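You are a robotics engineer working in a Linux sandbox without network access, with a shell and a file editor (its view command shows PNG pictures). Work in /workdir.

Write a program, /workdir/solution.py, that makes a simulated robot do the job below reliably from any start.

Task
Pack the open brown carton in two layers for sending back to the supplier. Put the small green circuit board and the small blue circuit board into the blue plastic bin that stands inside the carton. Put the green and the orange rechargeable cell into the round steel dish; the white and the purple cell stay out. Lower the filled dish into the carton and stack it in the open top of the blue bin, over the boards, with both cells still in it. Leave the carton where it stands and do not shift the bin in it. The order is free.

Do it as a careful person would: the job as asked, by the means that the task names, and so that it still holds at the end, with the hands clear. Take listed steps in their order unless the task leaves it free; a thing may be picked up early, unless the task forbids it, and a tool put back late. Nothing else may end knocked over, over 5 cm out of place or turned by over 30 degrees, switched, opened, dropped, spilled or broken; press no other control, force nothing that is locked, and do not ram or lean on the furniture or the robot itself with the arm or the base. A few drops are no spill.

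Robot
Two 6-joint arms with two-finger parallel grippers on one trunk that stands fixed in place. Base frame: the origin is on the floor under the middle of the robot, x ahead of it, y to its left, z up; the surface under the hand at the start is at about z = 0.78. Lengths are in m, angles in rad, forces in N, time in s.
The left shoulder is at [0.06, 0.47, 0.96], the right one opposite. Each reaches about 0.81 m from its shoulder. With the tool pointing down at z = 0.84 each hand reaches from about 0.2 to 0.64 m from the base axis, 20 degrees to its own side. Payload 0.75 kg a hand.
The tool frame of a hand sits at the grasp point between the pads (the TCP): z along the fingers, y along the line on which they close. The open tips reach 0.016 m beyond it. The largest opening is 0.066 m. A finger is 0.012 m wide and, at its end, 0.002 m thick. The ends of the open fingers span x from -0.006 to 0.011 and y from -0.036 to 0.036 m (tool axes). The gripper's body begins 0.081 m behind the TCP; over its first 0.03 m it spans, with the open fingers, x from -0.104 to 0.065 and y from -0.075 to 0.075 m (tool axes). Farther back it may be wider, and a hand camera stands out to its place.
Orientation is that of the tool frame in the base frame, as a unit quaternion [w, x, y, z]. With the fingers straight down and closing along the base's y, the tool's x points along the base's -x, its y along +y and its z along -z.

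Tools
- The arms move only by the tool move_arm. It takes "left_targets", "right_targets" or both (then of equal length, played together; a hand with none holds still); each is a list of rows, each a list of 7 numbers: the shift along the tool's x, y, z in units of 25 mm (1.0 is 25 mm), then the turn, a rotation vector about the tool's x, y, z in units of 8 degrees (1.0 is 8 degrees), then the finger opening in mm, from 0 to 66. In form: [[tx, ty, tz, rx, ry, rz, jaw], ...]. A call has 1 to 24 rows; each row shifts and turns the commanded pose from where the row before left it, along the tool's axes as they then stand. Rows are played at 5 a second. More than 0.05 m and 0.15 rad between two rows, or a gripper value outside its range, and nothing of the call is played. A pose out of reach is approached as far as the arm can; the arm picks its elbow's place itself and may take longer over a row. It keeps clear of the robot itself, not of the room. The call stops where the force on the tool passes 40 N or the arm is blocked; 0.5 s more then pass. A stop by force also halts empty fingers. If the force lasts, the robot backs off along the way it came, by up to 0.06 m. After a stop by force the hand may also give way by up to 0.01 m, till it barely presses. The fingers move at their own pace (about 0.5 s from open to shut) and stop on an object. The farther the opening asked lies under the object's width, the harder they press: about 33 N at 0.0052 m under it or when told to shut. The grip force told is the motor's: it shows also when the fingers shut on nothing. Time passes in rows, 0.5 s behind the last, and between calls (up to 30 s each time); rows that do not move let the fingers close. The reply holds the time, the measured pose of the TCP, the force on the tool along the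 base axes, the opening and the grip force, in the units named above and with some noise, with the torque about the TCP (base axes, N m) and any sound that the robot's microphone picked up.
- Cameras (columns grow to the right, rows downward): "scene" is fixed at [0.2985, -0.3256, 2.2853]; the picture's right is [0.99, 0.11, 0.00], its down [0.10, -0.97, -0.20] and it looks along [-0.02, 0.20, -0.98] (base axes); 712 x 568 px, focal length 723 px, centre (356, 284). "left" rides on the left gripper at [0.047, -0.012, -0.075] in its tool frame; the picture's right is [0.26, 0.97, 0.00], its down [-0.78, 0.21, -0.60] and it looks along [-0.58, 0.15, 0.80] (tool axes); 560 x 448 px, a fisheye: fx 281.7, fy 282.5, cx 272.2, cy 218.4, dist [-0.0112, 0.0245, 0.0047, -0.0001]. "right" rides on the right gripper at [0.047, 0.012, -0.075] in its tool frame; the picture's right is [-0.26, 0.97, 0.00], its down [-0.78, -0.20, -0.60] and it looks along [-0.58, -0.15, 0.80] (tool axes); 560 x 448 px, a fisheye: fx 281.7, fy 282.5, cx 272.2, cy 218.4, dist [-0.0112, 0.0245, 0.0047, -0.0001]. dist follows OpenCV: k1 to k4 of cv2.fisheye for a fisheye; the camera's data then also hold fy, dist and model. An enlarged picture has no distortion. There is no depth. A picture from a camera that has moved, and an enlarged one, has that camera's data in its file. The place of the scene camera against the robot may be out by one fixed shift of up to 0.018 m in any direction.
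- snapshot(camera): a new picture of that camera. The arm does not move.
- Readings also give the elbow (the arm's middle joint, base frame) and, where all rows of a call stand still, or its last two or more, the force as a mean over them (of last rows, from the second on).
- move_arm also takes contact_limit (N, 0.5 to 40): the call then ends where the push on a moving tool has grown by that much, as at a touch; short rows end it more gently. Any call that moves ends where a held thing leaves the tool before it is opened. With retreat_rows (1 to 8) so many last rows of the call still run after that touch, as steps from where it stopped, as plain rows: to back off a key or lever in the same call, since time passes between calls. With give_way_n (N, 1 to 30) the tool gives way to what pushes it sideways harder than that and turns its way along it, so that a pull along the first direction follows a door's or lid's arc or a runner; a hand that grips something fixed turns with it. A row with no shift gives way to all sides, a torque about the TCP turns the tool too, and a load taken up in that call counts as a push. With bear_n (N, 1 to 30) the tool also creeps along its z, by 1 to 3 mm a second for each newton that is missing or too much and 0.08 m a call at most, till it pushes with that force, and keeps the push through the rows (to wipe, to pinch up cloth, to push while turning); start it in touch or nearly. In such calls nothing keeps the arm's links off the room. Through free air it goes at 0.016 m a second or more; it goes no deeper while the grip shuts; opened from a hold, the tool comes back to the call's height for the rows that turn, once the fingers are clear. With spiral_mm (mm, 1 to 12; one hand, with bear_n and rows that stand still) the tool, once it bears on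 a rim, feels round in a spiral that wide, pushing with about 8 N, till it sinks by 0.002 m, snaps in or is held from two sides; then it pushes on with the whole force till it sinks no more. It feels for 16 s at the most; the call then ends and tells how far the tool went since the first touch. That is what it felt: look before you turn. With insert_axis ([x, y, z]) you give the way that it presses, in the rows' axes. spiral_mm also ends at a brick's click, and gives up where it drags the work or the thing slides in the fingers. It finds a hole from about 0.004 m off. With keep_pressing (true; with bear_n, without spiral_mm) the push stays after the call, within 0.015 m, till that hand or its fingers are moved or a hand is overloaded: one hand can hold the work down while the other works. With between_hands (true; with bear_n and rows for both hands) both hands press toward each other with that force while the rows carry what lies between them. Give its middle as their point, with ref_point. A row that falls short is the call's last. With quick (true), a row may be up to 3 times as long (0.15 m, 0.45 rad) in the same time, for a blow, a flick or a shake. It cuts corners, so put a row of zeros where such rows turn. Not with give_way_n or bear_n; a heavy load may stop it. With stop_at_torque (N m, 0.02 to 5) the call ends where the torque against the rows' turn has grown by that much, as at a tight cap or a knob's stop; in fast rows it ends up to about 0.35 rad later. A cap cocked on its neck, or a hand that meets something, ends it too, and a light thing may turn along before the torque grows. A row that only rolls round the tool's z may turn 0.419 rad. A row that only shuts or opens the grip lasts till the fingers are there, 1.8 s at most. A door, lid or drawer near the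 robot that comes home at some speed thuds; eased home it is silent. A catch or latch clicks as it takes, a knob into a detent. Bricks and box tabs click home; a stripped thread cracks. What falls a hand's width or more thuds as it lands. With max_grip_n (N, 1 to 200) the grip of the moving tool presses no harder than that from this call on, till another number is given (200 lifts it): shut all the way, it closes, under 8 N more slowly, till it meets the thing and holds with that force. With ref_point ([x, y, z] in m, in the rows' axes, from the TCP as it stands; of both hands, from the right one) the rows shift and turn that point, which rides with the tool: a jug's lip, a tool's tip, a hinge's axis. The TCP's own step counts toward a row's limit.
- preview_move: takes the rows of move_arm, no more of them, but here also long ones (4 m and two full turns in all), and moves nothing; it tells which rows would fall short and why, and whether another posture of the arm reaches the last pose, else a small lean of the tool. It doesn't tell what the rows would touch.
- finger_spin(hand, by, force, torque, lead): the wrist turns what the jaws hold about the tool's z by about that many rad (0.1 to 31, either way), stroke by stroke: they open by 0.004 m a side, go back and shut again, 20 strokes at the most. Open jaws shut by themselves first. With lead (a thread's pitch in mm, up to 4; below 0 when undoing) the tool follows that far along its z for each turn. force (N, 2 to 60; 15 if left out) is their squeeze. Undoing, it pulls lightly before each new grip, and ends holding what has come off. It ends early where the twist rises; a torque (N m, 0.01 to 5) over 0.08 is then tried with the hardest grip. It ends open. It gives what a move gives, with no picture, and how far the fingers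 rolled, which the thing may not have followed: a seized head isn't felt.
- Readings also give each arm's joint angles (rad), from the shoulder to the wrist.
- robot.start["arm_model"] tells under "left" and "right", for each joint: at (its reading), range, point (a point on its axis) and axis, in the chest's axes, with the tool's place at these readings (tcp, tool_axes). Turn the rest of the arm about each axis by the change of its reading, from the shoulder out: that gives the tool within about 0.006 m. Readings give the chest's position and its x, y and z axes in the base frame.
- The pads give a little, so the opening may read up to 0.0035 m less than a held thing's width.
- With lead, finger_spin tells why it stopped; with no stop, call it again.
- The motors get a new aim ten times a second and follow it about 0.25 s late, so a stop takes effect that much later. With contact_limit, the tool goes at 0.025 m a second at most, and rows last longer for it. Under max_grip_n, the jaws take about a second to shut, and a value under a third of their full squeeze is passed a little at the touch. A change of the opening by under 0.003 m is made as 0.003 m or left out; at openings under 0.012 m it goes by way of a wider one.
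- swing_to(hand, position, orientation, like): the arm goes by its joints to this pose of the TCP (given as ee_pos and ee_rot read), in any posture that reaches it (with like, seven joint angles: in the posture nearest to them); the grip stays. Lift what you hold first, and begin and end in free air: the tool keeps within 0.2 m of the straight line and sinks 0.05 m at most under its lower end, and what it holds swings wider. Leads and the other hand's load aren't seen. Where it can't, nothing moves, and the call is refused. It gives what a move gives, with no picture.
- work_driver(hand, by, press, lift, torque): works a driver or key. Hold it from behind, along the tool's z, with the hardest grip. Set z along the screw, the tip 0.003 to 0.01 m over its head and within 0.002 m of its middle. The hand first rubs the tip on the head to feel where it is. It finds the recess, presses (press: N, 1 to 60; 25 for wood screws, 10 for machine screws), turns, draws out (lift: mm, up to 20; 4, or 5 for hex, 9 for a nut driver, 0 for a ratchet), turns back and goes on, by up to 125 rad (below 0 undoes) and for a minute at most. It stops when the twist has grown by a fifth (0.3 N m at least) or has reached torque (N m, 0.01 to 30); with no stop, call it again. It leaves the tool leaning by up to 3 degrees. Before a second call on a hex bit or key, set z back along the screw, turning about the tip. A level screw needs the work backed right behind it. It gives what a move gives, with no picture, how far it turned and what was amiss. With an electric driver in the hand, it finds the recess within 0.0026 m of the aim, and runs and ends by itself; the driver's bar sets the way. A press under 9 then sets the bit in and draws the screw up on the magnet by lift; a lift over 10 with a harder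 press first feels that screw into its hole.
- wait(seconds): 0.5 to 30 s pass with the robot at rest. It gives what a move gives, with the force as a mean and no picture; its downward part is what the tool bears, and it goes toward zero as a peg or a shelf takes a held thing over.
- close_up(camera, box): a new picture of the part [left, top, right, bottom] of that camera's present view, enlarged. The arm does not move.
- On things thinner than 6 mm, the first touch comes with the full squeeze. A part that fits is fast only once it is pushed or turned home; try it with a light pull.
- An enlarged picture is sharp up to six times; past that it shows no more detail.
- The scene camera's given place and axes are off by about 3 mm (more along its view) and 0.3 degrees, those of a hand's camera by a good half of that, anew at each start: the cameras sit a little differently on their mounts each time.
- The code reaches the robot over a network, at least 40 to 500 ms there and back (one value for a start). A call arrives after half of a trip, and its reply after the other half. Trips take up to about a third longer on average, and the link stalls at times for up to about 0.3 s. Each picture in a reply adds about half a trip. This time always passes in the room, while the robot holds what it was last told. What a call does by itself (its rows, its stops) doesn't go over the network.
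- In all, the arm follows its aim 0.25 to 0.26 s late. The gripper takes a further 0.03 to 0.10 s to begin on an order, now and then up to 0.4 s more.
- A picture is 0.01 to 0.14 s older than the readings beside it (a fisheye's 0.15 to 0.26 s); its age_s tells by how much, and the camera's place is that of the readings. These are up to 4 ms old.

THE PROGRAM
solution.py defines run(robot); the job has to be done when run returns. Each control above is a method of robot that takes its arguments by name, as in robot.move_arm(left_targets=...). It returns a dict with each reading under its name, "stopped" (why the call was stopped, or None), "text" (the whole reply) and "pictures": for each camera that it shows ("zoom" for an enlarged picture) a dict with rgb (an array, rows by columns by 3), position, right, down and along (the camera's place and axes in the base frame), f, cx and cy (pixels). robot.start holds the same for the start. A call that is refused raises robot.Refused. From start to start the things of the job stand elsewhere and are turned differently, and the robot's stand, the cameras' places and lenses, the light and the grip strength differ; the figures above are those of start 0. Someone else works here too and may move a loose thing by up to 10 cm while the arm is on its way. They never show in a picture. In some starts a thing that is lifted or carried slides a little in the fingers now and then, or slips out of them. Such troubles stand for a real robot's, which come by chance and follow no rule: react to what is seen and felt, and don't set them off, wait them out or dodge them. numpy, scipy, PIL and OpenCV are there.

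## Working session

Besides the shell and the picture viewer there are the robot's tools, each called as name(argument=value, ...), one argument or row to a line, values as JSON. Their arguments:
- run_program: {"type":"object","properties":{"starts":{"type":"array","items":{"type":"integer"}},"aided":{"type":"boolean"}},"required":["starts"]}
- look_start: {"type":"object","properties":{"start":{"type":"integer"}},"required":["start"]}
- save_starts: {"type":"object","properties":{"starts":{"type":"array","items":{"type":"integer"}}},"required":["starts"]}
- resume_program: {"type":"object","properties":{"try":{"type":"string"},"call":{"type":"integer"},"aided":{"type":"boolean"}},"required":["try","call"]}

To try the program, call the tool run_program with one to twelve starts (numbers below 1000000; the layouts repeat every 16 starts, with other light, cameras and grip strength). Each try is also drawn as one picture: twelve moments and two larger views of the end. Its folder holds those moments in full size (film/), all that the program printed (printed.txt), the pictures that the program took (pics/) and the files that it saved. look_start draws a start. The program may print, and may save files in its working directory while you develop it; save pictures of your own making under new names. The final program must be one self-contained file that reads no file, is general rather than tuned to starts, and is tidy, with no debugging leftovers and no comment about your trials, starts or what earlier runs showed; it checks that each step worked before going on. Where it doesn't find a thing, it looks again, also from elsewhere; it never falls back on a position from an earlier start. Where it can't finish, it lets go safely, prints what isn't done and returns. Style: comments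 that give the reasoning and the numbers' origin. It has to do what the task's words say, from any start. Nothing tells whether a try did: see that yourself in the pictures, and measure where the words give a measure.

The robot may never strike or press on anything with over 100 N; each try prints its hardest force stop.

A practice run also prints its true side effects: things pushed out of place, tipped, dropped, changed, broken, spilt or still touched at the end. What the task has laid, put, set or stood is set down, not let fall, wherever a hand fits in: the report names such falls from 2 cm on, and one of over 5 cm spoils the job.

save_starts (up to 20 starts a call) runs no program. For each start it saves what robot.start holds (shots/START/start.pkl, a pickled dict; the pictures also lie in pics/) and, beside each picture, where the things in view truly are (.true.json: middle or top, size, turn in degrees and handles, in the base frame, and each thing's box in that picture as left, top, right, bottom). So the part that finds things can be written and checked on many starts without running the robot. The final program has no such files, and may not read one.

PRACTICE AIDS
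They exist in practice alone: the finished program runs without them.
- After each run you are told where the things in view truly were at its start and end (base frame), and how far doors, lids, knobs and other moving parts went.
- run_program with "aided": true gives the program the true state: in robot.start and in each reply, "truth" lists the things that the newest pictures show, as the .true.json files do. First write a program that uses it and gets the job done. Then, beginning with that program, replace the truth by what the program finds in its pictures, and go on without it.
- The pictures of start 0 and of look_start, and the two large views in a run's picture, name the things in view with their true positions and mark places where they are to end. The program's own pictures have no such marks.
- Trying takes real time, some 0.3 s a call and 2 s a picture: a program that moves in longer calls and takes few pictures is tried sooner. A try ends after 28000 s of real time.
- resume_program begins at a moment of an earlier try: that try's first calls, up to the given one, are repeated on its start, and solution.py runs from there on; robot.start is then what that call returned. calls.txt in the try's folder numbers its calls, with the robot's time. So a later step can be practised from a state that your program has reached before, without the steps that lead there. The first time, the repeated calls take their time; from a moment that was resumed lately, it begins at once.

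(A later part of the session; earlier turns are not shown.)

```bash
cd /workdir; for s in 201 206 207 211; do echo == $s; ls runs/034_start$s; cat runs/034_start$s/printed.txt; ls runs/034_start$s/pics | wc -l; ls runs/034_start$s/pics | grep png | tr '\n' ' '; echo; done; cat dev/pics.py
```

```text
== 201
calls.txt
film
film.png
pics
printed.txt
solution.py
262
000_left.png 000_right.png 000_scene.png 004_scene.png 005_zoom.png 006_zoom.png 007_zoom.png 008_zoom.png 009_zoom.png 010_zoom.png 013_left.png 016_left.png 018_left.png 021_scene.png 022_zoom.png 023_zoom.png 024_zoom.png 025_zoom.png 026_zoom.png 029_left.png 034_left.png 042_left.png 044_left.png 050_left.png 059_left.png 065_left.png 072_left.png 076_scene.png 077_zoom.png 078_zoom.png 079_zoom.png 080_zoom.png 081_zoom.png 084_left.png 089_left.png 096_left.png 099_left.png 101_left.png 111_left.png 117_left.png 124_left.png 126_scene.png 127_zoom.png 128_zoom.png 129_zoom.png 130_zoom.png 131_zoom.png 132_zoom.png 133_zoom.png 134_zoom.png 135_zoom.png 136_zoom.png 139_right.png 141_right.png 143_right.png 146_scene.png 147_zoom.png 148_zoom.png 149_zoom.png 150_zoom.png 151_zoom.png 152_zoom.png 153_zoom.png 154_zoom.png 155_zoom.png 156_zoom.png 159_right.png 163_right.png 169_right.png 171_right.png 175_right.png 182_right.png 184_scene.png 185_zoom.png 186_zoom.png 187_zoom.png 188_zoom.png 189_zoom.png 190_zoom.png 191_zoom.png 192_zoom.png 193_zoom.png 194_zoom.png 195_zoom.png 197_right.png 202_right.png 207_right.png 210_right.png 214_right.png 220_right.png 223_scene.png 224_zoom.png 225_zoom.png 226_zoom.png 227_zoom.png 228_zoom.png 229_zoom.png 230_zoom.png 231_zoom.png 232_zoom.png 233_zoom.png 235_right.png 240_right.png 246_right.png 248_right.png 252_right.png 259_right.png 266_right.png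 268_scene.png 269_zoom.png 270_zoom.png 271_zoom.png 272_zoom.png 273_zoom.png 274_zoom.png 275_zoom.png 276_zoom.png 277_zoom.png 278_zoom.png 280_left.png 283_left.png 289_scene.png 290_zoom.png 291_zoom.png 292_zoom.png 293_zoom.png 294_zoom.png 295_zoom.png 296_zoom.png 297_zoom.png 298_zoom.png 
== 206
calls.txt
film
film.png
pics
printed.txt
solution.py
Setback: the blue board is not where it was
Setback: the green board is not where it was
Setback: the green board is not where it was
Setback: the green board is not where it was
Setback: the green board is not where it was
Setback: the green board is not where it was
Setback: the green board is not where it was
Setback: the green board is not where it was
Not done: the green board is not in its place in the bin.
398
000_left.png 000_right.png 000_scene.png 004_scene.png 005_zoom.png 006_zoom.png 007_zoom.png 008_zoom.png 009_zoom.png 011_zoom.png 014_left.png 016_left.png 019_left.png 021_scene.png 022_zoom.png 023_zoom.png 024_zoom.png 025_zoom.png 026_zoom.png 029_left.png 034_left.png 040_left.png 043_left.png 047_left.png 056_left.png 060_left.png 068_left.png 072_scene.png 073_zoom.png 074_zoom.png 075_zoom.png 076_zoom.png 077_zoom.png 080_left.png 084_left.png 087_scene.png 088_zoom.png 089_zoom.png 090_zoom.png 091_zoom.png 092_zoom.png 095_left.png 099_left.png 105_left.png 108_left.png 110_left.png 120_left.png 125_left.png 132_left.png 135_scene.png 136_zoom.png 137_zoom.png 138_zoom.png 139_zoom.png 140_zoom.png 142_right.png 145_right.png 147_right.png 149_scene.png 150_zoom.png 151_zoom.png 152_zoom.png 153_zoom.png 154_zoom.png 156_right.png 161_right.png 166_right.png 169_right.png 173_right.png 180_right.png 182_scene.png 183_zoom.png 184_zoom.png 185_zoom.png 186_zoom.png 187_zoom.png 189_right.png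 195_right.png 200_right.png 202_right.png 207_right.png 213_right.png 216_scene.png 217_zoom.png 218_zoom.png 219_zoom.png 220_zoom.png 221_zoom.png 223_right.png 227_right.png 234_right.png 236_right.png 241_right.png 248_right.png 255_right.png 257_scene.png 258_zoom.png 259_zoom.png 260_zoom.png 261_zoom.png 262_zoom.png 263_zoom.png 264_zoom.png 265_zoom.png 266_zoom.png 268_right.png 271_right.png 277_scene.png 278_zoom.png 279_zoom.png 280_zoom.png 281_zoom.png 282_zoom.png 283_zoom.png 284_zoom.png 285_zoom.png 286_zoom.png 287_zoom.png 289_right.png 291_scene.png 292_zoom.png 293_zoom.png 294_zoom.png 295_zoom.png 296_zoom.png 297_zoom.png 298_zoom.png 299_zoom.png 300_zoom.png 301_zoom.png 302_zoom.png 304_right.png 306_scene.png 307_zoom.png 308_zoom.png 309_zoom.png 310_zoom.png 311_zoom.png 312_zoom.png 313_zoom.png 314_zoom.png 315_zoom.png 316_zoom.png 318_right.png 320_scene.png 321_zoom.png 322_zoom.png 323_zoom.png 324_zoom.png 325_zoom.png 326_zoom.png 327_zoom.png 328_zoom.png 329_zoom.png 331_right.png 333_scene.png 334_zoom.png 335_zoom.png 336_zoom.png 337_zoom.png 338_zoom.png 339_zoom.png 340_zoom.png 341_zoom.png 342_zoom.png 344_right.png 346_scene.png 347_zoom.png 348_zoom.png 349_zoom.png 350_zoom.png 351_zoom.png 352_zoom.png 353_zoom.png 354_zoom.png 355_zoom.png 357_right.png 359_scene.png 360_zoom.png 361_zoom.png 362_zoom.png 363_zoom.png 364_zoom.png 365_zoom.png 366_zoom.png 367_zoom.png 368_zoom.png 370_right.png 372_scene.png 373_zoom.png 374_zoom.png 375_zoom.png 376_zoom.png 377_zoom.png 378_zoom.png 379_zoom.png 380_zoom.png 381_zoom.png 382_zoom.png 
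== 207
calls.txt
film
film.png
pics
printed.txt
solution.py
Setback: the blue board is not seen in the bin
218
000_left.png 000_right.png 000_scene.png 004_scene.png 005_zoom.png 006_zoom.png 007_zoom.png 008_zoom.png 009_zoom.png 010_zoom.png 013_left.png 016_left.png 018_left.png 021_scene.png 022_zoom.png 023_zoom.png 024_zoom.png 025_zoom.png 026_zoom.png 029_left.png 034_left.png 040_left.png 042_left.png 045_left.png 053_left.png 059_left.png 067_left.png 069_scene.png 070_zoom.png 071_zoom.png 072_zoom.png 073_zoom.png 074_zoom.png 077_left.png 082_left.png 090_left.png 092_left.png 096_left.png 106_left.png 111_left.png 118_left.png 122_scene.png 123_zoom.png 124_zoom.png 125_zoom.png 126_zoom.png 127_zoom.png 129_right.png 132_right.png 134_right.png 136_scene.png 137_zoom.png 138_zoom.png 139_zoom.png 140_zoom.png 141_zoom.png 143_right.png 148_right.png 153_right.png 157_right.png 162_right.png 169_right.png 171_scene.png 172_zoom.png 173_zoom.png 174_zoom.png 175_zoom.png 176_zoom.png 178_right.png 183_right.png 189_right.png 192_right.png 196_right.png 203_right.png 205_scene.png 206_zoom.png 207_zoom.png 208_zoom.png 209_zoom.png 210_zoom.png 212_right.png 216_right.png 224_right.png 226_right.png 230_right.png 236_right.png 244_right.png 246_scene.png 247_zoom.png 248_zoom.png 249_zoom.png 250_zoom.png 251_zoom.png 252_zoom.png 253_zoom.png 254_zoom.png 255_zoom.png 257_left.png 260_left.png 266_scene.png 267_zoom.png 268_zoom.png 269_zoom.png 270_zoom.png 271_zoom.png 272_zoom.png 273_zoom.png 274_zoom.png 275_zoom.png 
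== 211
calls.txt
film
film.png
pics
printed.txt
solution.py
Setback: the left hand has no room or reach to level the dish
Setback: the left hand has no room or reach to level the dish
Setback: the left hand has no room or reach to level the dish
276
000_left.png 000_right.png 000_scene.png 004_scene.png 005_zoom.png 006_zoom.png 007_zoom.png 008_zoom.png 009_zoom.png 011_zoom.png 014_left.png 016_left.png 019_left.png 021_scene.png 022_zoom.png 023_zoom.png 024_zoom.png 025_zoom.png 026_zoom.png 029_left.png 035_left.png 043_left.png 045_left.png 048_left.png 056_left.png 062_left.png 070_left.png 072_scene.png 073_zoom.png 074_zoom.png 075_zoom.png 076_zoom.png 077_zoom.png 080_left.png 084_left.png 092_left.png 094_left.png 100_left.png 108_left.png 114_left.png 121_left.png 124_scene.png 125_zoom.png 126_zoom.png 127_zoom.png 128_zoom.png 129_zoom.png 131_right.png 134_right.png 136_right.png 138_scene.png 139_zoom.png 140_zoom.png 141_zoom.png 142_zoom.png 143_zoom.png 145_right.png 150_right.png 155_right.png 158_right.png 162_right.png 169_right.png 171_scene.png 172_zoom.png 173_zoom.png 174_zoom.png 175_zoom.png 176_zoom.png 178_right.png 183_right.png 188_right.png 190_right.png 195_right.png 201_right.png 204_scene.png 205_zoom.png 206_zoom.png 207_zoom.png 208_zoom.png 209_zoom.png 211_right.png 215_right.png 222_right.png 224_right.png 229_right.png 237_right.png 243_right.png 245_scene.png 246_zoom.png 247_zoom.png 248_zoom.png 249_zoom.png 250_zoom.png 251_zoom.png 252_zoom.png 253_zoom.png 255_left.png 257_left.png 263_scene.png 264_zoom.png 265_zoom.png 266_zoom.png 267_zoom.png 268_zoom.png 269_zoom.png 270_zoom.png 271_zoom.png 272_zoom.png 274_scene.png 275_zoom.png 276_zoom.png 277_zoom.png 278_zoom.png 279_zoom.png 280_zoom.png 281_zoom.png 282_zoom.png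 283_zoom.png 285_scene.png 286_zoom.png 287_zoom.png 288_zoom.png 289_zoom.png 290_zoom.png 291_zoom.png 292_zoom.png 293_zoom.png 294_zoom.png 296_scene.png 297_zoom.png 298_zoom.png 299_zoom.png 300_zoom.png 301_zoom.png 302_zoom.png 303_zoom.png 304_zoom.png 305_zoom.png 
import pickle,sys,cv2,numpy as np
L=pickle.load(open(sys.argv[1]+'/log.pkl','rb')); w=int(sys.argv[3]); cols=int(sys.argv[2]); T=[]
for i in map(int,sys.argv[4:]):
    im=cv2.imdecode(list(L[i][2]['pictures'].values())[0]['rgb'],1)[...,::-1]; im=cv2.resize(im,(w,int(w*.8)),interpolation=cv2.INTER_AREA).copy(); cv2.putText(im,str(i),(4,16),0,.55,(0,255,255),2); T.append(im)
T+=[0*T[0]]*(-len(T)%cols); cv2.imwrite('/tmp/m0.png',np.vstack([np.hstack(T[i:i+cols]) for i in range(0,len(T),cols)]))
```

```bash
cd /workdir; cat > dev/mont.py <<'E'
import sys,cv2,numpy as np,glob
cols=int(sys.argv[1]); w=int(sys.argv[2]); T=[]
for a in sys.argv[3:]:
    run,n=a.split(':')
    f=glob.glob(f'runs/{run}/pics/{int(n):03d}_*.png')[0]
    im=cv2.resize(cv2.imread(f),(w,int(w*.8)),interpolation=cv2.INTER_AREA); cv2.putText(im,run[-3:]+':'+n,(4,16),0,.55,(0,255,255),2); T.append(im)
T+=[0*T[0]]*(-len(T)%cols); cv2.imwrite('/tmp/m0.png',np.vstack([np.hstack(T[i:i+cols]) for i in range(0,len(T),cols)]))
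E
python3 dev/mont.py 4 400 034_start201:124 034_start201:252 034_start201:227 034_start201:228 034_start207:118 034_start207:230 034_start207:209 034_start207:210 034_start211:121 034_start211:229 034_start211:208 034_start211:209
```

```text
(no output)
```

View /tmp/m0.png

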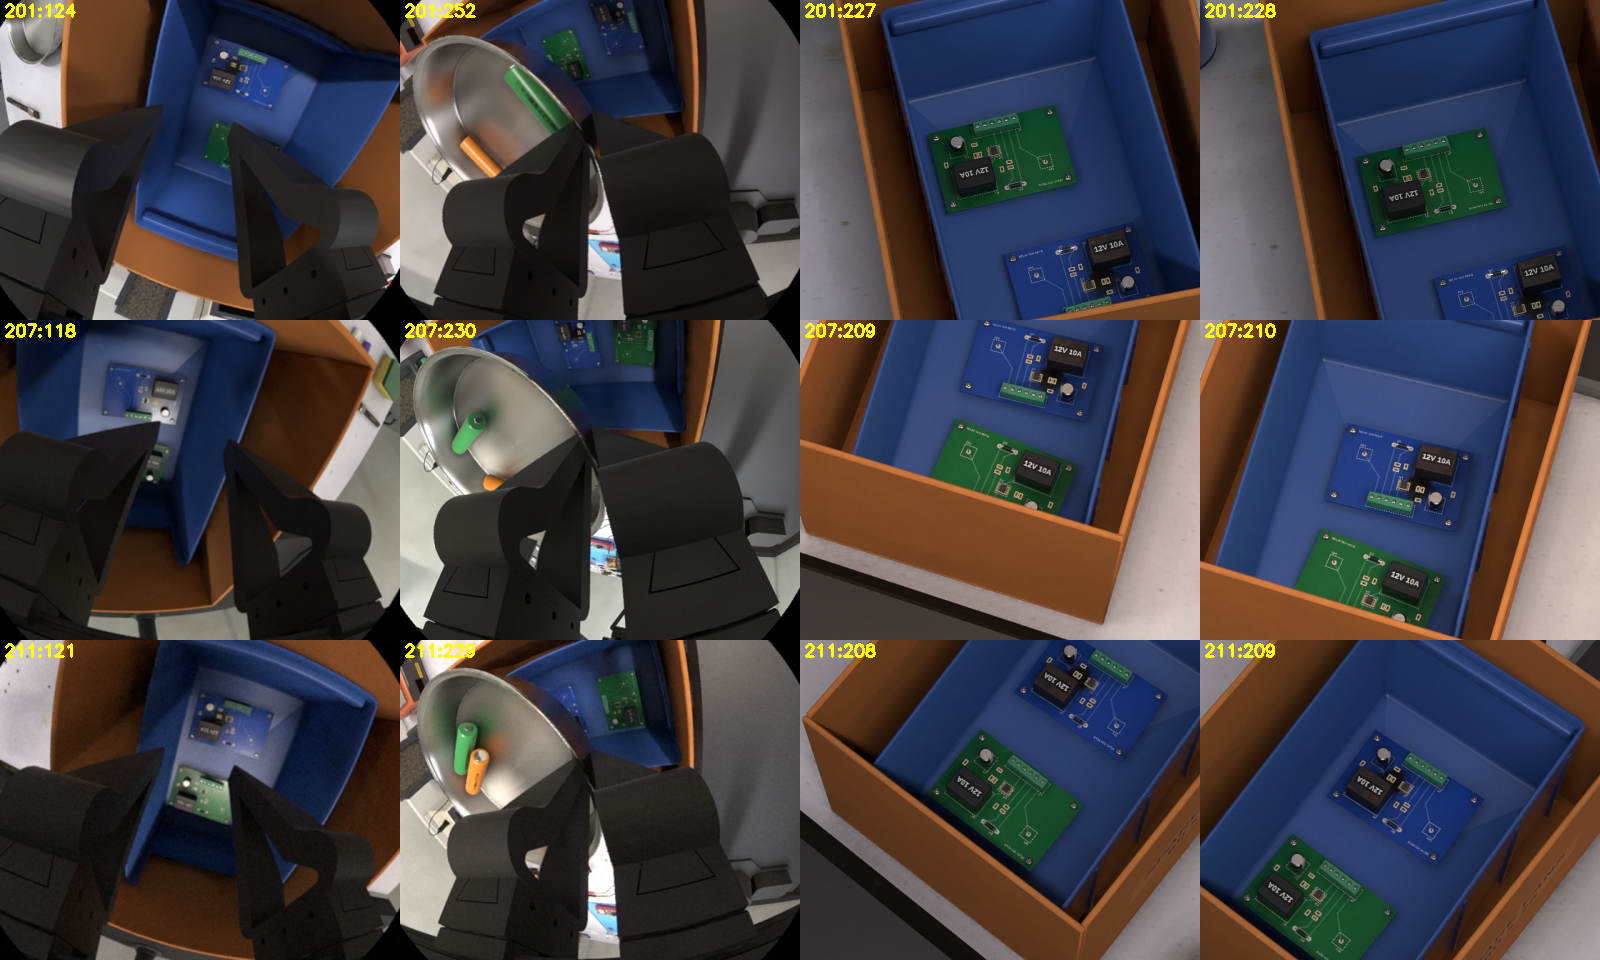

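```bash
cd /workdir; python3 dev/mont.py 4 400 034_start206:277 034_start206:281 034_start206:282 034_start206:283 034_start206:284 034_start206:285 034_start206:286 034_start206:289
```

```text
(no output)
```

View /tmp/m0.png

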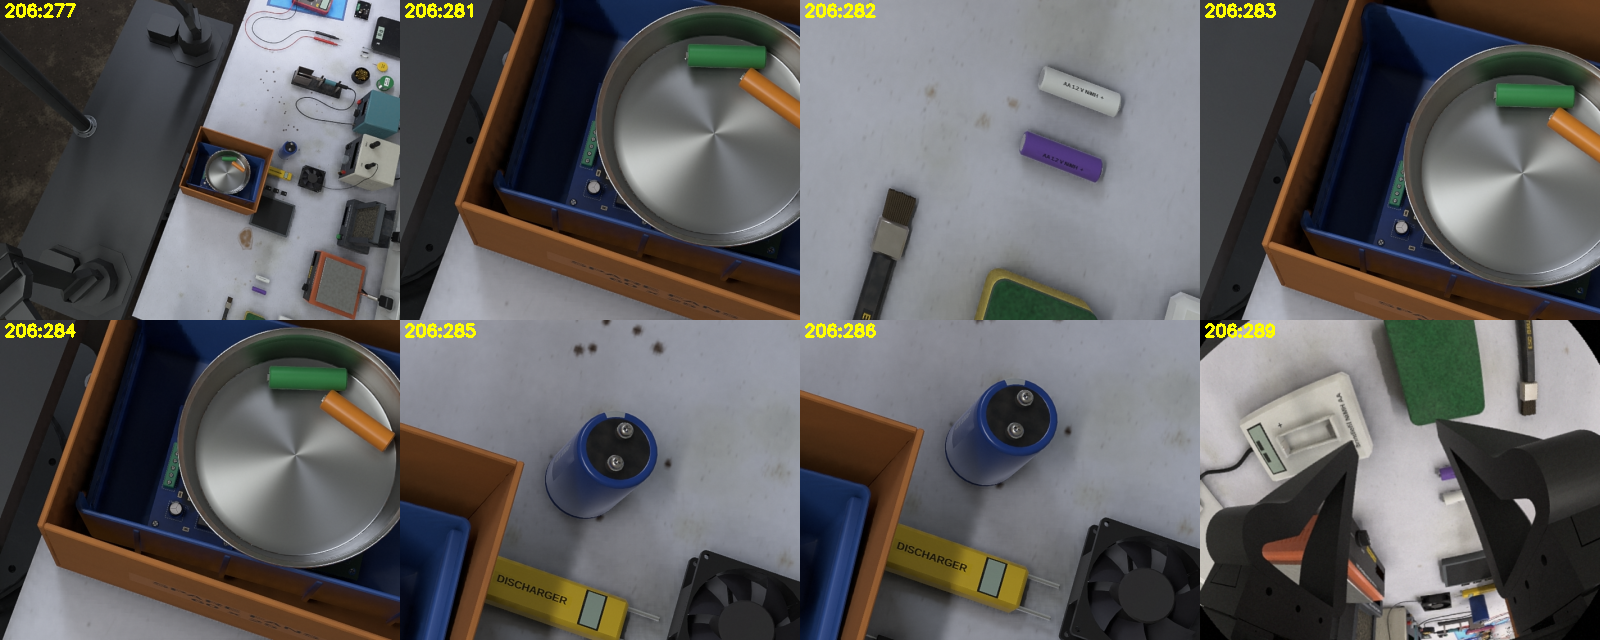

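```bash
cd /workdir; cat parts/p3.py
```

```text
# ---------------------------------------------------------------- pictures

# Per colour: the range of its hue in degrees, its least saturation, and a mix of red, green and blue that
# is high on it. The things' hues are 25 (carton, cell), 125 to 140 (cell, board) and 222 (bin, board); the
# purple cell's is 264. Green may be paler, as under glare: no stain or shadow on the bench is greenish.
COLOURS = {"orange": (14, 44, 0.13, (1.0, 0.0, -1.0)), "green": (95, 175, 0.06, (-0.6, 1.0, -0.4)),
           "blue": (195, 245, 0.13, (-0.7, -0.3, 1.0))}


def white_gains(rgb):
    """Gains that take out a camera's colour cast: the brightest greyish pixels are the white bench."""
    pixels = rgb.reshape(-1, 3).astype(np.float32)
    high, low = pixels.max(1), pixels.min(1)
    pixels = pixels[(high < 250) & (high > 40) & (high - low < 0.25 * high)]
    if len(pixels) < 1000:
        return np.ones(3, np.float32)
    pixels = pixels[pixels.sum(1) >= np.percentile(pixels.sum(1), 60)]
    return 1 / np.median(pixels / pixels.mean(1, keepdims=True), 0)


class View:
    """A picture with its camera. `frame` is where the camera is taken to be; a fit may correct it."""

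    def __init__(self, picture, gains):
        axes = np.array([picture["right"], picture["down"], picture["along"]], float).T
        self.frame = pose(picture["position"], turn(turn_vector(axes)))
        self.focal = np.array([picture["f"], picture.get("fy", picture["f"])])
        self.centre = np.array([picture["cx"], picture["cy"]])
        self.dist = picture.get("dist") if picture.get("model") == "fisheye" else None
        self.rgb = cv2.GaussianBlur(picture["rgb"].astype(np.float32) * gains.astype(np.float32), (0, 0), 0.7)
        self.size = np.array(self.rgb.shape[1::-1])
        self.hsv = cv2.cvtColor(self.rgb / 255, cv2.COLOR_RGB2HSV)
        self.blind = np.zeros(self.rgb.shape[:2], np.float32)      # 1 where the hand or its load is in the way

    def pixels(self, points, frame=None):
        local = place(inverse(self.frame if frame is None else frame), points)
        if self.dist is None:
            return self.centre + self.focal * local[..., :2] / np.maximum(local[..., 2:], 1e-3)
        off = np.linalg.norm(local[..., :2], axis=-1, keepdims=True) + 1e-12
        angle = np.minimum(np.arctan2(off, local[..., 2:]), 1.6)
        bent = angle * (1 + sum(k * angle ** (2 * i + 2) for i, k in enumerate(self.dist)))
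        return self.centre + self.focal * local[..., :2] * bent / off

    def sample(self, image, pixels, outside=0.0):
        pixels = np.asarray(pixels, np.float32)
        if pixels.size == 0:
            return np.zeros(pixels.shape[:-1] + image.shape[2:])
        if pixels.ndim == 2:
            return self.sample(image, pixels[:, None], outside)[:, 0]
        return cv2.remap(image, pixels[..., 0], pixels[..., 1], cv2.INTER_LINEAR, borderValue=(outside,) * 3)

    def free(self, pixels):
        return self.sample(self.blind, pixels, 1.0) < 0.01

    def cover(self, solid, frame, grow):
        """Mark the body as in the way, and `grow` pixels around it. Its edges are curved in a fisheye."""
        sides = np.linspace(solid.triangles, np.roll(solid.triangles, -1, 1), 6, axis=2)
        for outline in self.pixels(place(frame, sides.reshape(len(sides), -1, 3))).astype(np.int32):
            cv2.fillPoly(self.blind, [outline], 1.0)
            cv2.polylines(self.blind, [outline], True, 1.0, 2 * grow)

    def mask(self, colour, least=0.0):
        """1 where the picture has that colour. Dark pixels need more saturation: theirs is mostly grain."""
        low, high, palest, _ = COLOURS[colour]
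        least = max(least, palest)
        hue, saturation, value = cv2.split(self.hsv)
        return ((hue > low) & (hue < high) & (saturation * value > least * value + 0.012)).astype(np.float32)


class Part:
    """An outline to be fitted: a shape, its colour (None: any sharp line), and a test for what is in sight."""

    def __init__(self, shape, colour, in_sight=None):
        self.shape, self.colour, self.in_sight = shape, colour, in_sight


def outline_samples(view, camera, part, frame):
    """Points about 7 pixels apart on the part's outline, their pixels and the outward normals there."""
    eye = place(inverse(frame), camera[:3, 3])
    ends = part.shape.outline(eye)
    along = ends[:, 1] - ends[:, 0]
    lengths = np.linalg.norm(along, axis=1)
    spacing = 7 * max(np.linalg.norm(eye - part.shape.middle), 0.05) / view.focal[0]
    marks = np.arange(spacing / 2, lengths.sum(), max(spacing, lengths.sum() / 300))
    edge = np.searchsorted(np.cumsum(lengths), marks)
    points = ends[edge, 1] - unit(along[edge]) * (np.cumsum(lengths)[edge] - marks)[:, None]
    world = place(frame, points)
    pixels = view.pixels(world, camera)
    tangent = unit(view.pixels(place(frame, points + 1e-4 * unit(along[edge])), camera) - pixels)
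    normals = tangent[:, ::-1] * [1, -1]
    inward = view.pixels(place(frame, points + 1e-4 * unit(part.shape.middle - points)), camera) - pixels
    normals *= -np.sign((normals * inward).sum(1, keepdims=True))
    seen = (pixels > 3).all(1) & (pixels < view.size - 4).all(1) & view.free(pixels)
    if part.in_sight is not None:
        seen &= part.in_sight(camera[:3, 3], world, frame)
    return points[seen], pixels[seen], normals[seen]


def edge_offsets(view, colour, pixels, normals, reach):
    """How far out along each normal the picture has its edge, in pixels; NaN where it has none."""
    steps = np.arange(-reach - 4, reach + 5)
    lines = pixels[:, None] + steps[:, None] * normals[:, None]
    sideways = normals[:, None, ::-1] * [1, -1]
    rgb = sum(view.sample(view.rgb, lines + s * sideways) for s in (-1.5, 0, 1.5)) / 3
    free = view.free(lines)
    count = 2 * reach + 1

    def at(values, shift):
        return values[:, 4 + shift:4 + shift + count]

    if colour is None:
        # Polished steel has no colour of its own: take the steepest change of any kind.
        slope = np.sqrt((np.gradient(np.log(rgb + 20), axis=1) ** 2).mean(-1))
        strength = (at(slope, -1) + at(slope, 0) + at(slope, 1)) / 3
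        usable = strength > 0.025
        strength = np.sqrt(strength)
    elif colour == "dark":
        level = rgb.mean(-1)
        strength = np.maximum(at(level, 1) - at(level, -1), 0)
        usable = (strength > 6) & (at(level, 3) > 1.5 * at(level, -3))
    else:
        level = rgb @ np.array(COLOURS[colour][3], np.float32)
        inside = view.sample(view.mask(colour), lines)
        strength = np.maximum(at(level, -1) - at(level, 1), 0)
        usable = (at(inside, -3) + at(inside, -2) > 1.2) & (strength > 2.5) & (
            at(level, 3) + at(level, 4) < 0.5 * (at(level, -3) + at(level, -2)))
    usable &= at(free, -4) & at(free, 4)
    score = strength * usable * np.exp(-0.5 * (np.arange(-reach, reach + 1) / (0.8 * reach)) ** 2)
    rows, best = np.arange(len(pixels)), np.clip(score.argmax(1), 1, count - 2)
    before, peak, after = (strength[rows, best + s] for s in (-1, 0, 1))
    fine = np.clip(0.5 * (before - after) / np.minimum(before - 2 * peak + after, -1e-6), -1, 1)
    return np.where(score.max(1) > 0, best - reach + fine, np.nan)


class Fit:
    """Fit outlines to a picture.

    build(x) gives the camera's frame and one frame a part; x has the mean 0 and the given spread
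    (standard deviations or a covariance) beforehand. The edges are sought first as far off as
    `reach` (an angle), then ever nearer. Afterwards x, cov, camera and frames hold the result, and
    for each part `shown` the number of outline points in sight and `found` the share with an edge
    (`share` is that of all parts together).
    """

    def __init__(self, view, parts, build, spread, reach, start=None):
        spread = np.asarray(spread, float)
        prior = np.linalg.inv(spread) if spread.ndim == 2 else np.diag(spread ** -2)
        x = np.zeros(len(prior)) if start is None else np.array(start, float)
        widest = max(reach * view.focal[0], 4)
        self.cov = np.linalg.inv(prior)
        for pixels in [widest] + [max(widest * 0.6 ** i, 4) for i in range(int(np.log(widest / 4) / 0.51) + 3)]:
            marks = self._marks(view, parts, build(x), int(pixels))
            weights = np.concatenate([mark[3] for mark in marks])
            if len(weights) == 0:
                break
            misses = self._misses(view, marks, build(x))
            rates = np.array([self._misses(view, marks, build(x + 1e-5 * step)) - misses
                              for step in np.eye(len(x))]).T / 1e-5
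            move = np.zeros(len(x))
            for scale in (0.6, 0.4, 0.3, 0.25):     # edges of other things count less and less
                robust = weights / (1 + ((misses + rates @ move) / (scale * pixels)) ** 2) ** 2
                self.cov = np.linalg.inv(prior + rates.T @ (rates * robust[:, None]))
                move = -self.cov @ (prior @ x + rates.T @ (robust * misses))
            x = x + move
        self.x, (self.camera, self.frames) = x, build(x)
        self.shown, self.found = [], []
        for part, frame in zip(parts, self.frames):
            _, pixels, normals = outline_samples(view, self.camera, part, frame)
            close = np.abs(edge_offsets(view, part.colour, pixels, normals, 4)) < 2 if len(pixels) else [False]
            self.shown.append(len(pixels))
            self.found.append(float(np.mean(close)))
        self.share = np.dot(self.shown, self.found) / max(sum(self.shown), 1)

    @staticmethod
    def _marks(view, parts, built, reach):
        camera, frames = built
        marks = []
        for part, frame in zip(parts, frames):
            points, pixels, normals = outline_samples(view, camera, part, frame)
            offsets = edge_offsets(view, part.colour, pixels, normals, reach) if len(points) else np.zeros(0)
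            has = np.isfinite(offsets)
            # An edge is good to 0.7 pixels and a shape to 0.4 mm. Neighbours err alike, so a part
            # counts as 20 separate readings at the most.
            distance = np.linalg.norm(place(frame, points[has]) - camera[:3, 3], axis=1)
            weights = min(1, 20 / max(has.sum(), 1)) / (0.7 ** 2 + (0.0004 * view.focal[0] / distance) ** 2)
            marks.append((points[has], pixels[has] + offsets[has, None] * normals[has], normals[has], weights))
        return marks

    @staticmethod
    def _misses(view, marks, built):
        camera, frames = built
        return np.concatenate([((view.pixels(place(frame, points), camera) - edges) * normals).sum(1)
                               for (points, edges, normals, _), frame in zip(marks, frames)])


def through_opening(eye, points, frame, z, inside):
    """Whether the sight lines to points below a rim, z above the frame, pass it where inside(x, y) holds."""
    eye, points = place(inverse(frame), eye), place(inverse(frame), points)
    share = np.clip((z - points[..., 2:]) / np.maximum(eye[2] - points[..., 2:], 1e-6), 0, 1)
    crossing = points + share * (eye - points)
    return inside(crossing[..., 0], crossing[..., 1]) | (points[..., 2] > z) | (eye[2] < z)


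def seen_in_box(eye, points, frame, half_x, half_y, z):
    return through_opening(eye, points, frame, z, lambda x, y: (np.abs(x) < half_x - 0.002) & (np.abs(y) < half_y - 0.002))


def seen_in_dish(eye, points, dish):
    return through_opening(eye, points, dish, DISH_HEIGHT, lambda x, y: np.hypot(x, y) < DISH_RIM - 0.003)


def hidden_by(solids, frame, eye, points, margin=0.002):
    """Whether any of the solids, standing at the frame, is between the eye and each point."""
    back = inverse(frame)
    return np.any([solid.hides(place(back, eye), place(back, points), margin) for solid in solids], 0)


GRID = 0.0025


class Surface:
    """A level area as a picture shows it, laid out on a grid: here patterns are sought."""

    def __init__(self, view, frame, half, in_sight):
        self.view, self.frame, self.in_sight = view, frame, in_sight
        self.grid = np.stack(np.meshgrid(*(np.arange(-h, h, GRID) for h in half), 0.0, indexing="ij"), -1)[:, :, 0]

    def layer(self, image, z):
        """The image as it lies z above the area, and where that is in sight."""
        points = place(self.frame, self.grid + z * UP)
        pixels = self.view.pixels(points)
        return self.view.sample(image, pixels), self.view.free(pixels) & self.in_sight(self.view.frame[:3, 3], points)

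    @staticmethod
    def mean_over(layer, points, weights=1.0):
        """For each grid point, the layer's mean over the points laid around it."""
        cells = np.rint(points[:, :2] / GRID).astype(int)
        reach = np.abs(cells).max()
        kernel = np.zeros((2 * reach + 1,) * 2, np.float32)
        np.add.at(kernel, tuple((cells + reach).T), weights / len(points))
        return cv2.filter2D(layer.astype(np.float32), -1, kernel, borderType=cv2.BORDER_CONSTANT)

    def colour_match(self, pattern, yaws, saturation=0.0):
        """A pattern lists (points, colour, whether they have it); the score is the product of the shares that agree."""
        scores = np.ones((len(yaws),) + self.grid.shape[:2], np.float32)
        for points, colour, has in pattern:
            mask, seen = self.layer(self.view.mask(colour, saturation), points[0, 2])
            agrees = np.where(seen, mask if has else 1 - mask, 0.4 if has else 0.7)     # what is hidden may agree
            for score, yaw in zip(scores, yaws):
                score *= self.mean_over(agrees, points @ turn(UP * yaw).T)
        return scores.max(0), yaws[scores.argmax(0)]

    def ring_match(self, rings):
        """For rings (radius, z): how well the picture's edges run along them, whichever side is brighter."""
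        score = 0
        for radius, z in rings:
            level, seen = self.layer(np.log(self.view.rgb.mean(-1) + 20), z)
            along_x, along_y = np.gradient(level)
            # Squaring doubles an edge's angle, which makes both signs alike; faint edges count less.
            edges = seen * (along_x + 1j * along_y) ** 2 / (along_x ** 2 + along_y ** 2 + 0.02 ** 2)
            points = circle(radius, 0, 180)
            doubled = ((points[:, 0] + 1j * points[:, 1]) / radius) ** 2
            score += self.mean_over(edges.real, points, doubled.real) + self.mean_over(edges.imag, points, doubled.imag)
        return score / len(rings), np.zeros_like(score)

    def best_places(self, scores, yaws, least, z):
        """The frames at the three best scores that are at least 2 cm apart."""
        places = []
        while len(places) < 3 and scores.max() > least:
            best = np.unravel_index(scores.argmax(), scores.shape)
            places.append(self.frame @ flat_pose(*self.grid[best][:2], z, yaws[best]))
            scores = scores * (np.linalg.norm(self.grid - self.grid[best], axis=-1) > 0.02)
        return places
```

```bash
cd /workdir; cat parts/p6.py; ls shots | wc -l; ls dev
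```

```text
# ---------------------------------------------------------------- plans

# The arm keeps clear of the robot's stand by itself, and then falls short. By preview_move, it does
# so where the hand's body, or the TCP, is both behind this x and below this z.
STAND_BODY, STAND_TCP = (0.16, 0.905), (0.205, 0.85)


def cheapest(cost, ranges):
    """The row of numbers within the ranges that costs least: the best of many tries, each bettered in ever smaller steps."""
    low, high = np.array(ranges, float).T
    random = np.random.default_rng(0)
    tries = random.uniform(low, high, (250 * len(low), len(low)))
    costs = cost(tries)
    keep = np.argsort(costs)[:20]
    best, least = tries[keep], costs[keep]
    for step in np.geomspace(0.15, 0.01, 4 * len(low)):
        steps = random.normal(0, step, (len(best), 10, len(low))) * (random.random((len(best), 10, len(low))) < 0.6)
        tries = np.clip(best[:, None] + steps * (high - low), low, high - 1e-9)
        costs = cost(tries.reshape(-1, len(low))).reshape(len(best), -1)
        better = costs.min(1) < least
        best[better], least[better] = tries[better, costs.argmin(1)[better]], costs.min(1)[better]
        keep = np.argsort(least)[:max(5, len(best) - 1)]
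        best, least = best[keep], least[keep]
    return best[:1]


class Planner:
    """Chooses grasps, places and ways that leave the hand the most room."""

    def __init__(self, room):
        self.room = room

    def clearances(self, arm, tools, openings, ignore=()):
        """For each pose, the distance of hand and load from what is known, and from the guessed clutter."""
        room, tcp = self.room, tools[:, :3, 3]
        body = place(tools, HAND_POINTS)
        points = np.concatenate([body, place(tools, finger_points(openings))], 1)
        known = np.minimum(room.clearance(points, tcp, ignore), body[..., 2].min(1) - BENCH)
        if arm.load is not None:
            load = place(tools @ arm.held, arm.load.points)
            known = np.minimum(known, room.clearance(load, tcp, ("bin",) if arm.load is room.dish else ()))
            points = np.concatenate([points, load], 1)
        return known, room.clutter_distance(points[:, ::3])

    def pose_cost(self, arm, tools, openings, ignore=()):
        """About 1 for a clearance of 9 mm, which is three times the error with which a hand gets to a pose,
        and steeply more under 4 mm. Where it is to be had for nothing, far more room is taken."""
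        known, guessed = self.clearances(arm, tools, openings, ignore)
        strain = arm.strain(tools)
        body, tcp = place(tools, HAND_POINTS), tools[:, :3, 3]
        stand = np.minimum(corner_distance(body[..., 0] - STAND_BODY[0], body[..., 2] - STAND_BODY[1]).min(-1),
                           corner_distance(tcp[:, 0] - STAND_TCP[0], tcp[:, 2] - STAND_TCP[1]))
        return ((np.maximum(0.015 - known, 0) / 0.006) ** 2 + np.maximum(0.004 - known, 0) / 0.0004 + 0.3 * np.exp(-known / 0.02)
                + np.clip((0.01 - guessed) / 0.015, 0, 1.5) + np.clip((0.012 - stand) / 0.005, 0, 8)
                + (np.maximum(strain + 0.2, 0) / 0.2) ** 2 + 20 * (strain > 0) + 0.1 * np.abs(arm.linkage(tools)[0][:, 5]))

    def check(self, arm, tool, opening, ignore, what):
        if self.clearances(arm, tool[None], opening, ignore)[0][0] < 0.002 or arm.strain(tool) > 0:
            raise Setback(f"the {arm.side} hand has no room or reach to {what}")

    def grasp(self, arm, thing):
        """The best tool pose in the thing's frame, and the opening to come with."""
        def cost(numbers):
            grips, openings, dislike = thing.grips(numbers)
            if thing is self.room.dish:     # from outside the rim the camera sees the dish's whole outline, from inside two arcs
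                dislike += 3 * (arm.camera_side * (grips[:, :2, 1] * grips[:, :2, 3]).sum(1) < 0)
            return dislike + self.pose_cost(arm, thing.frame @ grips, openings, [thing])

        grips, openings, _ = thing.grips(cheapest(cost, thing.grip_range))
        self.check(arm, thing.frame @ grips[0], openings[0], [thing], f"take the {thing.name}")
        return grips[0], openings[0]

    def rest(self, arm, spot, opening):
        """The best pose for the load in the frame of what it is to rest on."""
        thing, support = arm.load, self.room.support(spot, arm.load)[0]

        def cost(numbers):
            rests, dislike = thing.rests(numbers)
            return dislike + self.pose_cost(arm, support @ rests @ inverse(arm.held), opening)

        rest = thing.rests(cheapest(cost, thing.rest_range))[0][0]
        self.check(arm, support @ rest @ inverse(arm.held), opening, (), f"set the {thing.name} down")
        return rest

    def way(self, arm, goal, step, ignore=()):
        """Poses that lead to the goal: straight, or up, across and down, no higher than is needed to keep clear."""
        start, options = arm.tool, []
        for height in BENCH + np.array([0, 0.08, 0.12, 0.16, 0.20, 0.23, 0.25, 0.27]):
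            stops = [start] + [shifted(end, UP * max(height - end[2, 3], 0)) for end in (start, goal)] + [goal]
            legs = [arm.between(first, second, 0.01) for first, second in zip(stops, stops[1:]) if gap(first, second) > 1e-6]
            path = arm.within_reach(np.concatenate([start[None]] + legs))
            known, guessed = self.clearances(arm, path, arm.jaw, ignore)
            tight = min(known[0], known[-1], 0.008) - 0.003 - known.min()
            cost = (np.maximum(0.02 - known, 0) ** 2 + 0.3 * np.clip(0.02 - guessed, 0, 0.02) ** 2).sum() + 2e-5 * len(path)
            options.append((max(tight, 0), cost, len(options), stops))
        tight, _, _, stops = min(options)
        if tight > 0.002:
            raise Setback(f"the {arm.side} hand has no clear way")
        legs = [arm.between(first, second, step) for first, second in zip(stops, stops[1:]) if gap(first, second) > 1e-6]
        return arm.within_reach(np.concatenate(legs or [goal[None]]))
20
a2.py
a3.py
a5.py
a6.py
a7.py
a8.py
base.py
col.py
e1.py
e2.py
e3.py
e4.py
e5.py
e6.py
e7.py
ed.py
final_a.py
fl.py
hook.py
j1.py
j2.py
j3.py
kin.pkl
lib.py
mk.sh
mont.py
moved.py
pics.py
reg.py
regb.py
regd.py
regl.py
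regs.py
rs.py
seat.py
seat2.py
short.py
sl.py
st.py
stops.py
sum.sh
t1.py
t2.py
t3.py
t4.py
t5.py
t6.py
x_dish.py
x_level.py
```

```bash
cd /workdir; cat dev/x_level.py; cat dev/mk.sh; cat dev/hook.py; sed -n 225,310p runs/034_start211/calls.txt | cut -c1-150; python3 dev/mont.py 3 520 034_start211:237 034_start211:243 034_start211:246 034_start211:255 034_start211:257 034_start211:297
```

```text
def _run(robot):
    job = Job(robot); room = job.room
    room.find_boxes(room.scene_view())
    for b in room.boards: b.spot, b.frame = 'bin', room.bin
    room.dish.tries = 1
    job.pack()
#!/bin/bash
cd /workdir; cat parts/p[0-9]*.py > solution.py; [ "$1" = final ] || cat dev/hook.py $1 >> solution.py; python -m py_compile solution.py; wc -l solution.py


# ======== development hook (never part of the final file)
import pickle as _pk, builtins as _b, traceback as _tb, time as _time
np.set_printoptions(precision=1, suppress=True, linewidth=200)
_f = open('log.txt', 'w'); _LOG = []; _S = {'clock': 0, 'truth': {}, 'n': 0}
def log(*a): _b.print('%5.1f #%d' % (_S['clock'], _S['n']), *a, file=_f, flush=True)
def print(*a): _b.print(*a); log('PRINT', *a)
_NAMES = {'open carton': 'carton', 'repair bin': 'bin', 'green relay board': 'green board', 'burnt blue relay board': 'blue board', 'green rechargeable cell': 'green cell', 'orange rechargeable cell': 'orange cell', 'steel parts dish': 'dish'}
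class _Rec:
    def __init__(s, robot): s._r = robot; s.start = robot.start; s.Refused = robot.Refused; _LOG.append(('start', {}, robot.start)); s._t(robot.start)
    def _t(s, r):
        for t in r.get('truth') or []:
            if t['name'] in _NAMES: _S['truth'][_NAMES[t['name']]] = t
    def __getattr__(s, name):
        def call(**k):
            r = getattr(s._r, name)(**k); _S['n'] += 1; _LOG.append((name, k, r)); _S['clock'] = r.get('clock', _S['clock']); s._t(r)
            if r.get('stopped'): log('STOPPED', r['stopped'][:150])
            return r
        return call
def _true(name):
    t = _S['truth'].get(name); return '' if t is None else 'true %s yaw %s tilt %s z %s' % (np.array(t['centre']) * 1000, t['yaw'], t['tilt'], t['foot_top_z'])
def _fr(f): return '%s yaw %.0f tilt %.1f' % (f[:3, 3] * 1000, yaw_of(f) / DEG, np.arccos(min(1, abs(f[2, 2]))) / DEG)
_fits = []
_fi = Fit.__init__
def _fit(s, *a, **k): _fi(s, *a, **k); _fits.append('%d:%.2f' % (sum(s.shown), s.share))
Fit.__init__ = _fit
def _wrap(cls, name, after):
    old = getattr(cls, name)
    def new(s, *a, **k):
        _fits.clear(); t = _time.process_time(); r = old(s, *a, **k); after(s, r, _time.process_time() - t, *a, **k); return r
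    setattr(cls, name, new)
_wrap(Room, 'locate', lambda s, r, t, v, th, spot, *a, **k: log('  locate', th.name, spot, r, sorted(_fits, key=lambda s: s[-4:]), _fr(th.frame) if r else '', _true(th.name)))
_wrap(Room, 'see_boxes', lambda s, r, t, v: log('  boxes', r, _fits, s.state[30:] * [1000, 1000, 1 / DEG, 1000, 1000, 1 / DEG]))
_wrap(Room, 'see_load', lambda s, r, t, v, arm: log('  load', r, _fits, 'held', arm.held[:3, 3] * 1000, _fr(arm.tool @ arm.held), _true(arm.load.name)))
_wrap(Room, 'hand_view', lambda s, r, t, arm: log('look', arm.side, _fr(arm.tool), 'open %.1f' % (arm.opening * 1000), 'off', arm.errors[:6] / DEG, _fits and arm.mount is not None and arm.mount[:3] * 1000))
_wrap(Planner, 'check', lambda s, r, t, arm, tool, op, ig, what: log('plan', what, _fr(tool), 'open %.0f' % (op * 1000), 'clear', np.ravel(s.clearances(arm, tool[None], op, ig)) * 1000, 'strain %.2f' % arm.strain(tool)))
_wrap(Job, 'lower', lambda s, r, t, arm, goal, *a: log('lowered', change_between(goal, arm.tool)[:3] * 1000, _LOG[-1][2].get(arm.side + '_wrist_force')))
_wrap(Arm, 'set_jaw', lambda s, r, t, op: log('jaw', op, s.opening))
import copy as _copy
_ST = {}
def _keep(cls, name):
    old = getattr(cls, name)
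    def new(s, *a, **k):
        _ST[_S['n'] + 1] = _copy.deepcopy((s.state, s.cov, [(t.spot, t.frame) for t in s.things], [(m.read, m.opening, m.mount, m.load and s.things.index(m.load), m.held, m.last_look, m.grip) for m in s.arms]))
        return old(s, *a, **k)
    setattr(cls, name, new)
_keep(Room, 'hand_view'); _keep(Room, 'scene_view')
_cr = Job.creep
def _creep(s, arm, path):
    lags = []; go = s.go
    def g(a, p): r = go(a, p); lags.append(gap(a.tool, p[-1]) * 1000); return r
    s.go = g
    try: return _cr(s, arm, path)
    finally: del s.go; log('creep', np.array(lags))
Job.creep = _creep
_wrap(Arm, 'ease', lambda s, r, t, g: log('ease'))

_run = run
def run(robot):
    for c in ('scene', 'left', 'right'):
        if c not in robot.start['pictures']: robot.start['pictures'][c] = robot.snapshot(camera=c)['pictures'][c]
    try: _run(_Rec(robot))
    except Exception: log(_tb.format_exc()); raise
    finally:
        for n, k, r in _LOG:
            for p in r.get('pictures', {}).values(): p['rgb'] = cv2.imencode('.png', p['rgb'])[1]
        _pk.dump(_LOG, open('log.pkl', 'wb')); _pk.dump(_ST, open('states.pkl', 'wb'))
225 328.6 s move_arm
226 328.7 s snapshot
227 330.4 s move_arm
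228 331.8 s move_arm
229 334.1 s move_arm
230 339.1 s move_arm
231 339.1 s snapshot
232 339.3 s close_up
233 339.5 s close_up
234 339.7 s close_up
235 340.0 s close_up
236 340.5 s close_up
237 340.8 s close_up
238 342.2 s close_up
239 342.7 s close_up
240 343.1 s close_up
241 345.4 s move_arm
242 345.5 s snapshot
243 345.7 s close_up
244 345.9 s close_up
245 346.1 s close_up
246 346.4 s close_up
247 346.9 s close_up
248 347.2 s close_up
249 348.9 s close_up
250 349.3 s close_up
251 349.6 s close_up
252 352.1 s move_arm
253 352.1 s snapshot
254 352.3 s close_up
255 352.5 s close_up
256 352.7 s close_up
257 353.0 s close_up
258 353.4 s close_up
259 353.8 s close_up
260 355.3 s close_up
261 355.7 s close_up
262 356.1 s close_up
263 358.5 s move_arm
264 358.6 s snapshot
265 358.8 s close_up
266 359.0 s close_up
267 359.2 s close_up
268 359.5 s close_up
269 360.0 s close_up
270 360.3 s close_up
271 361.9 s close_up
272 362.3 s close_up
273 362.7 s close_up
```

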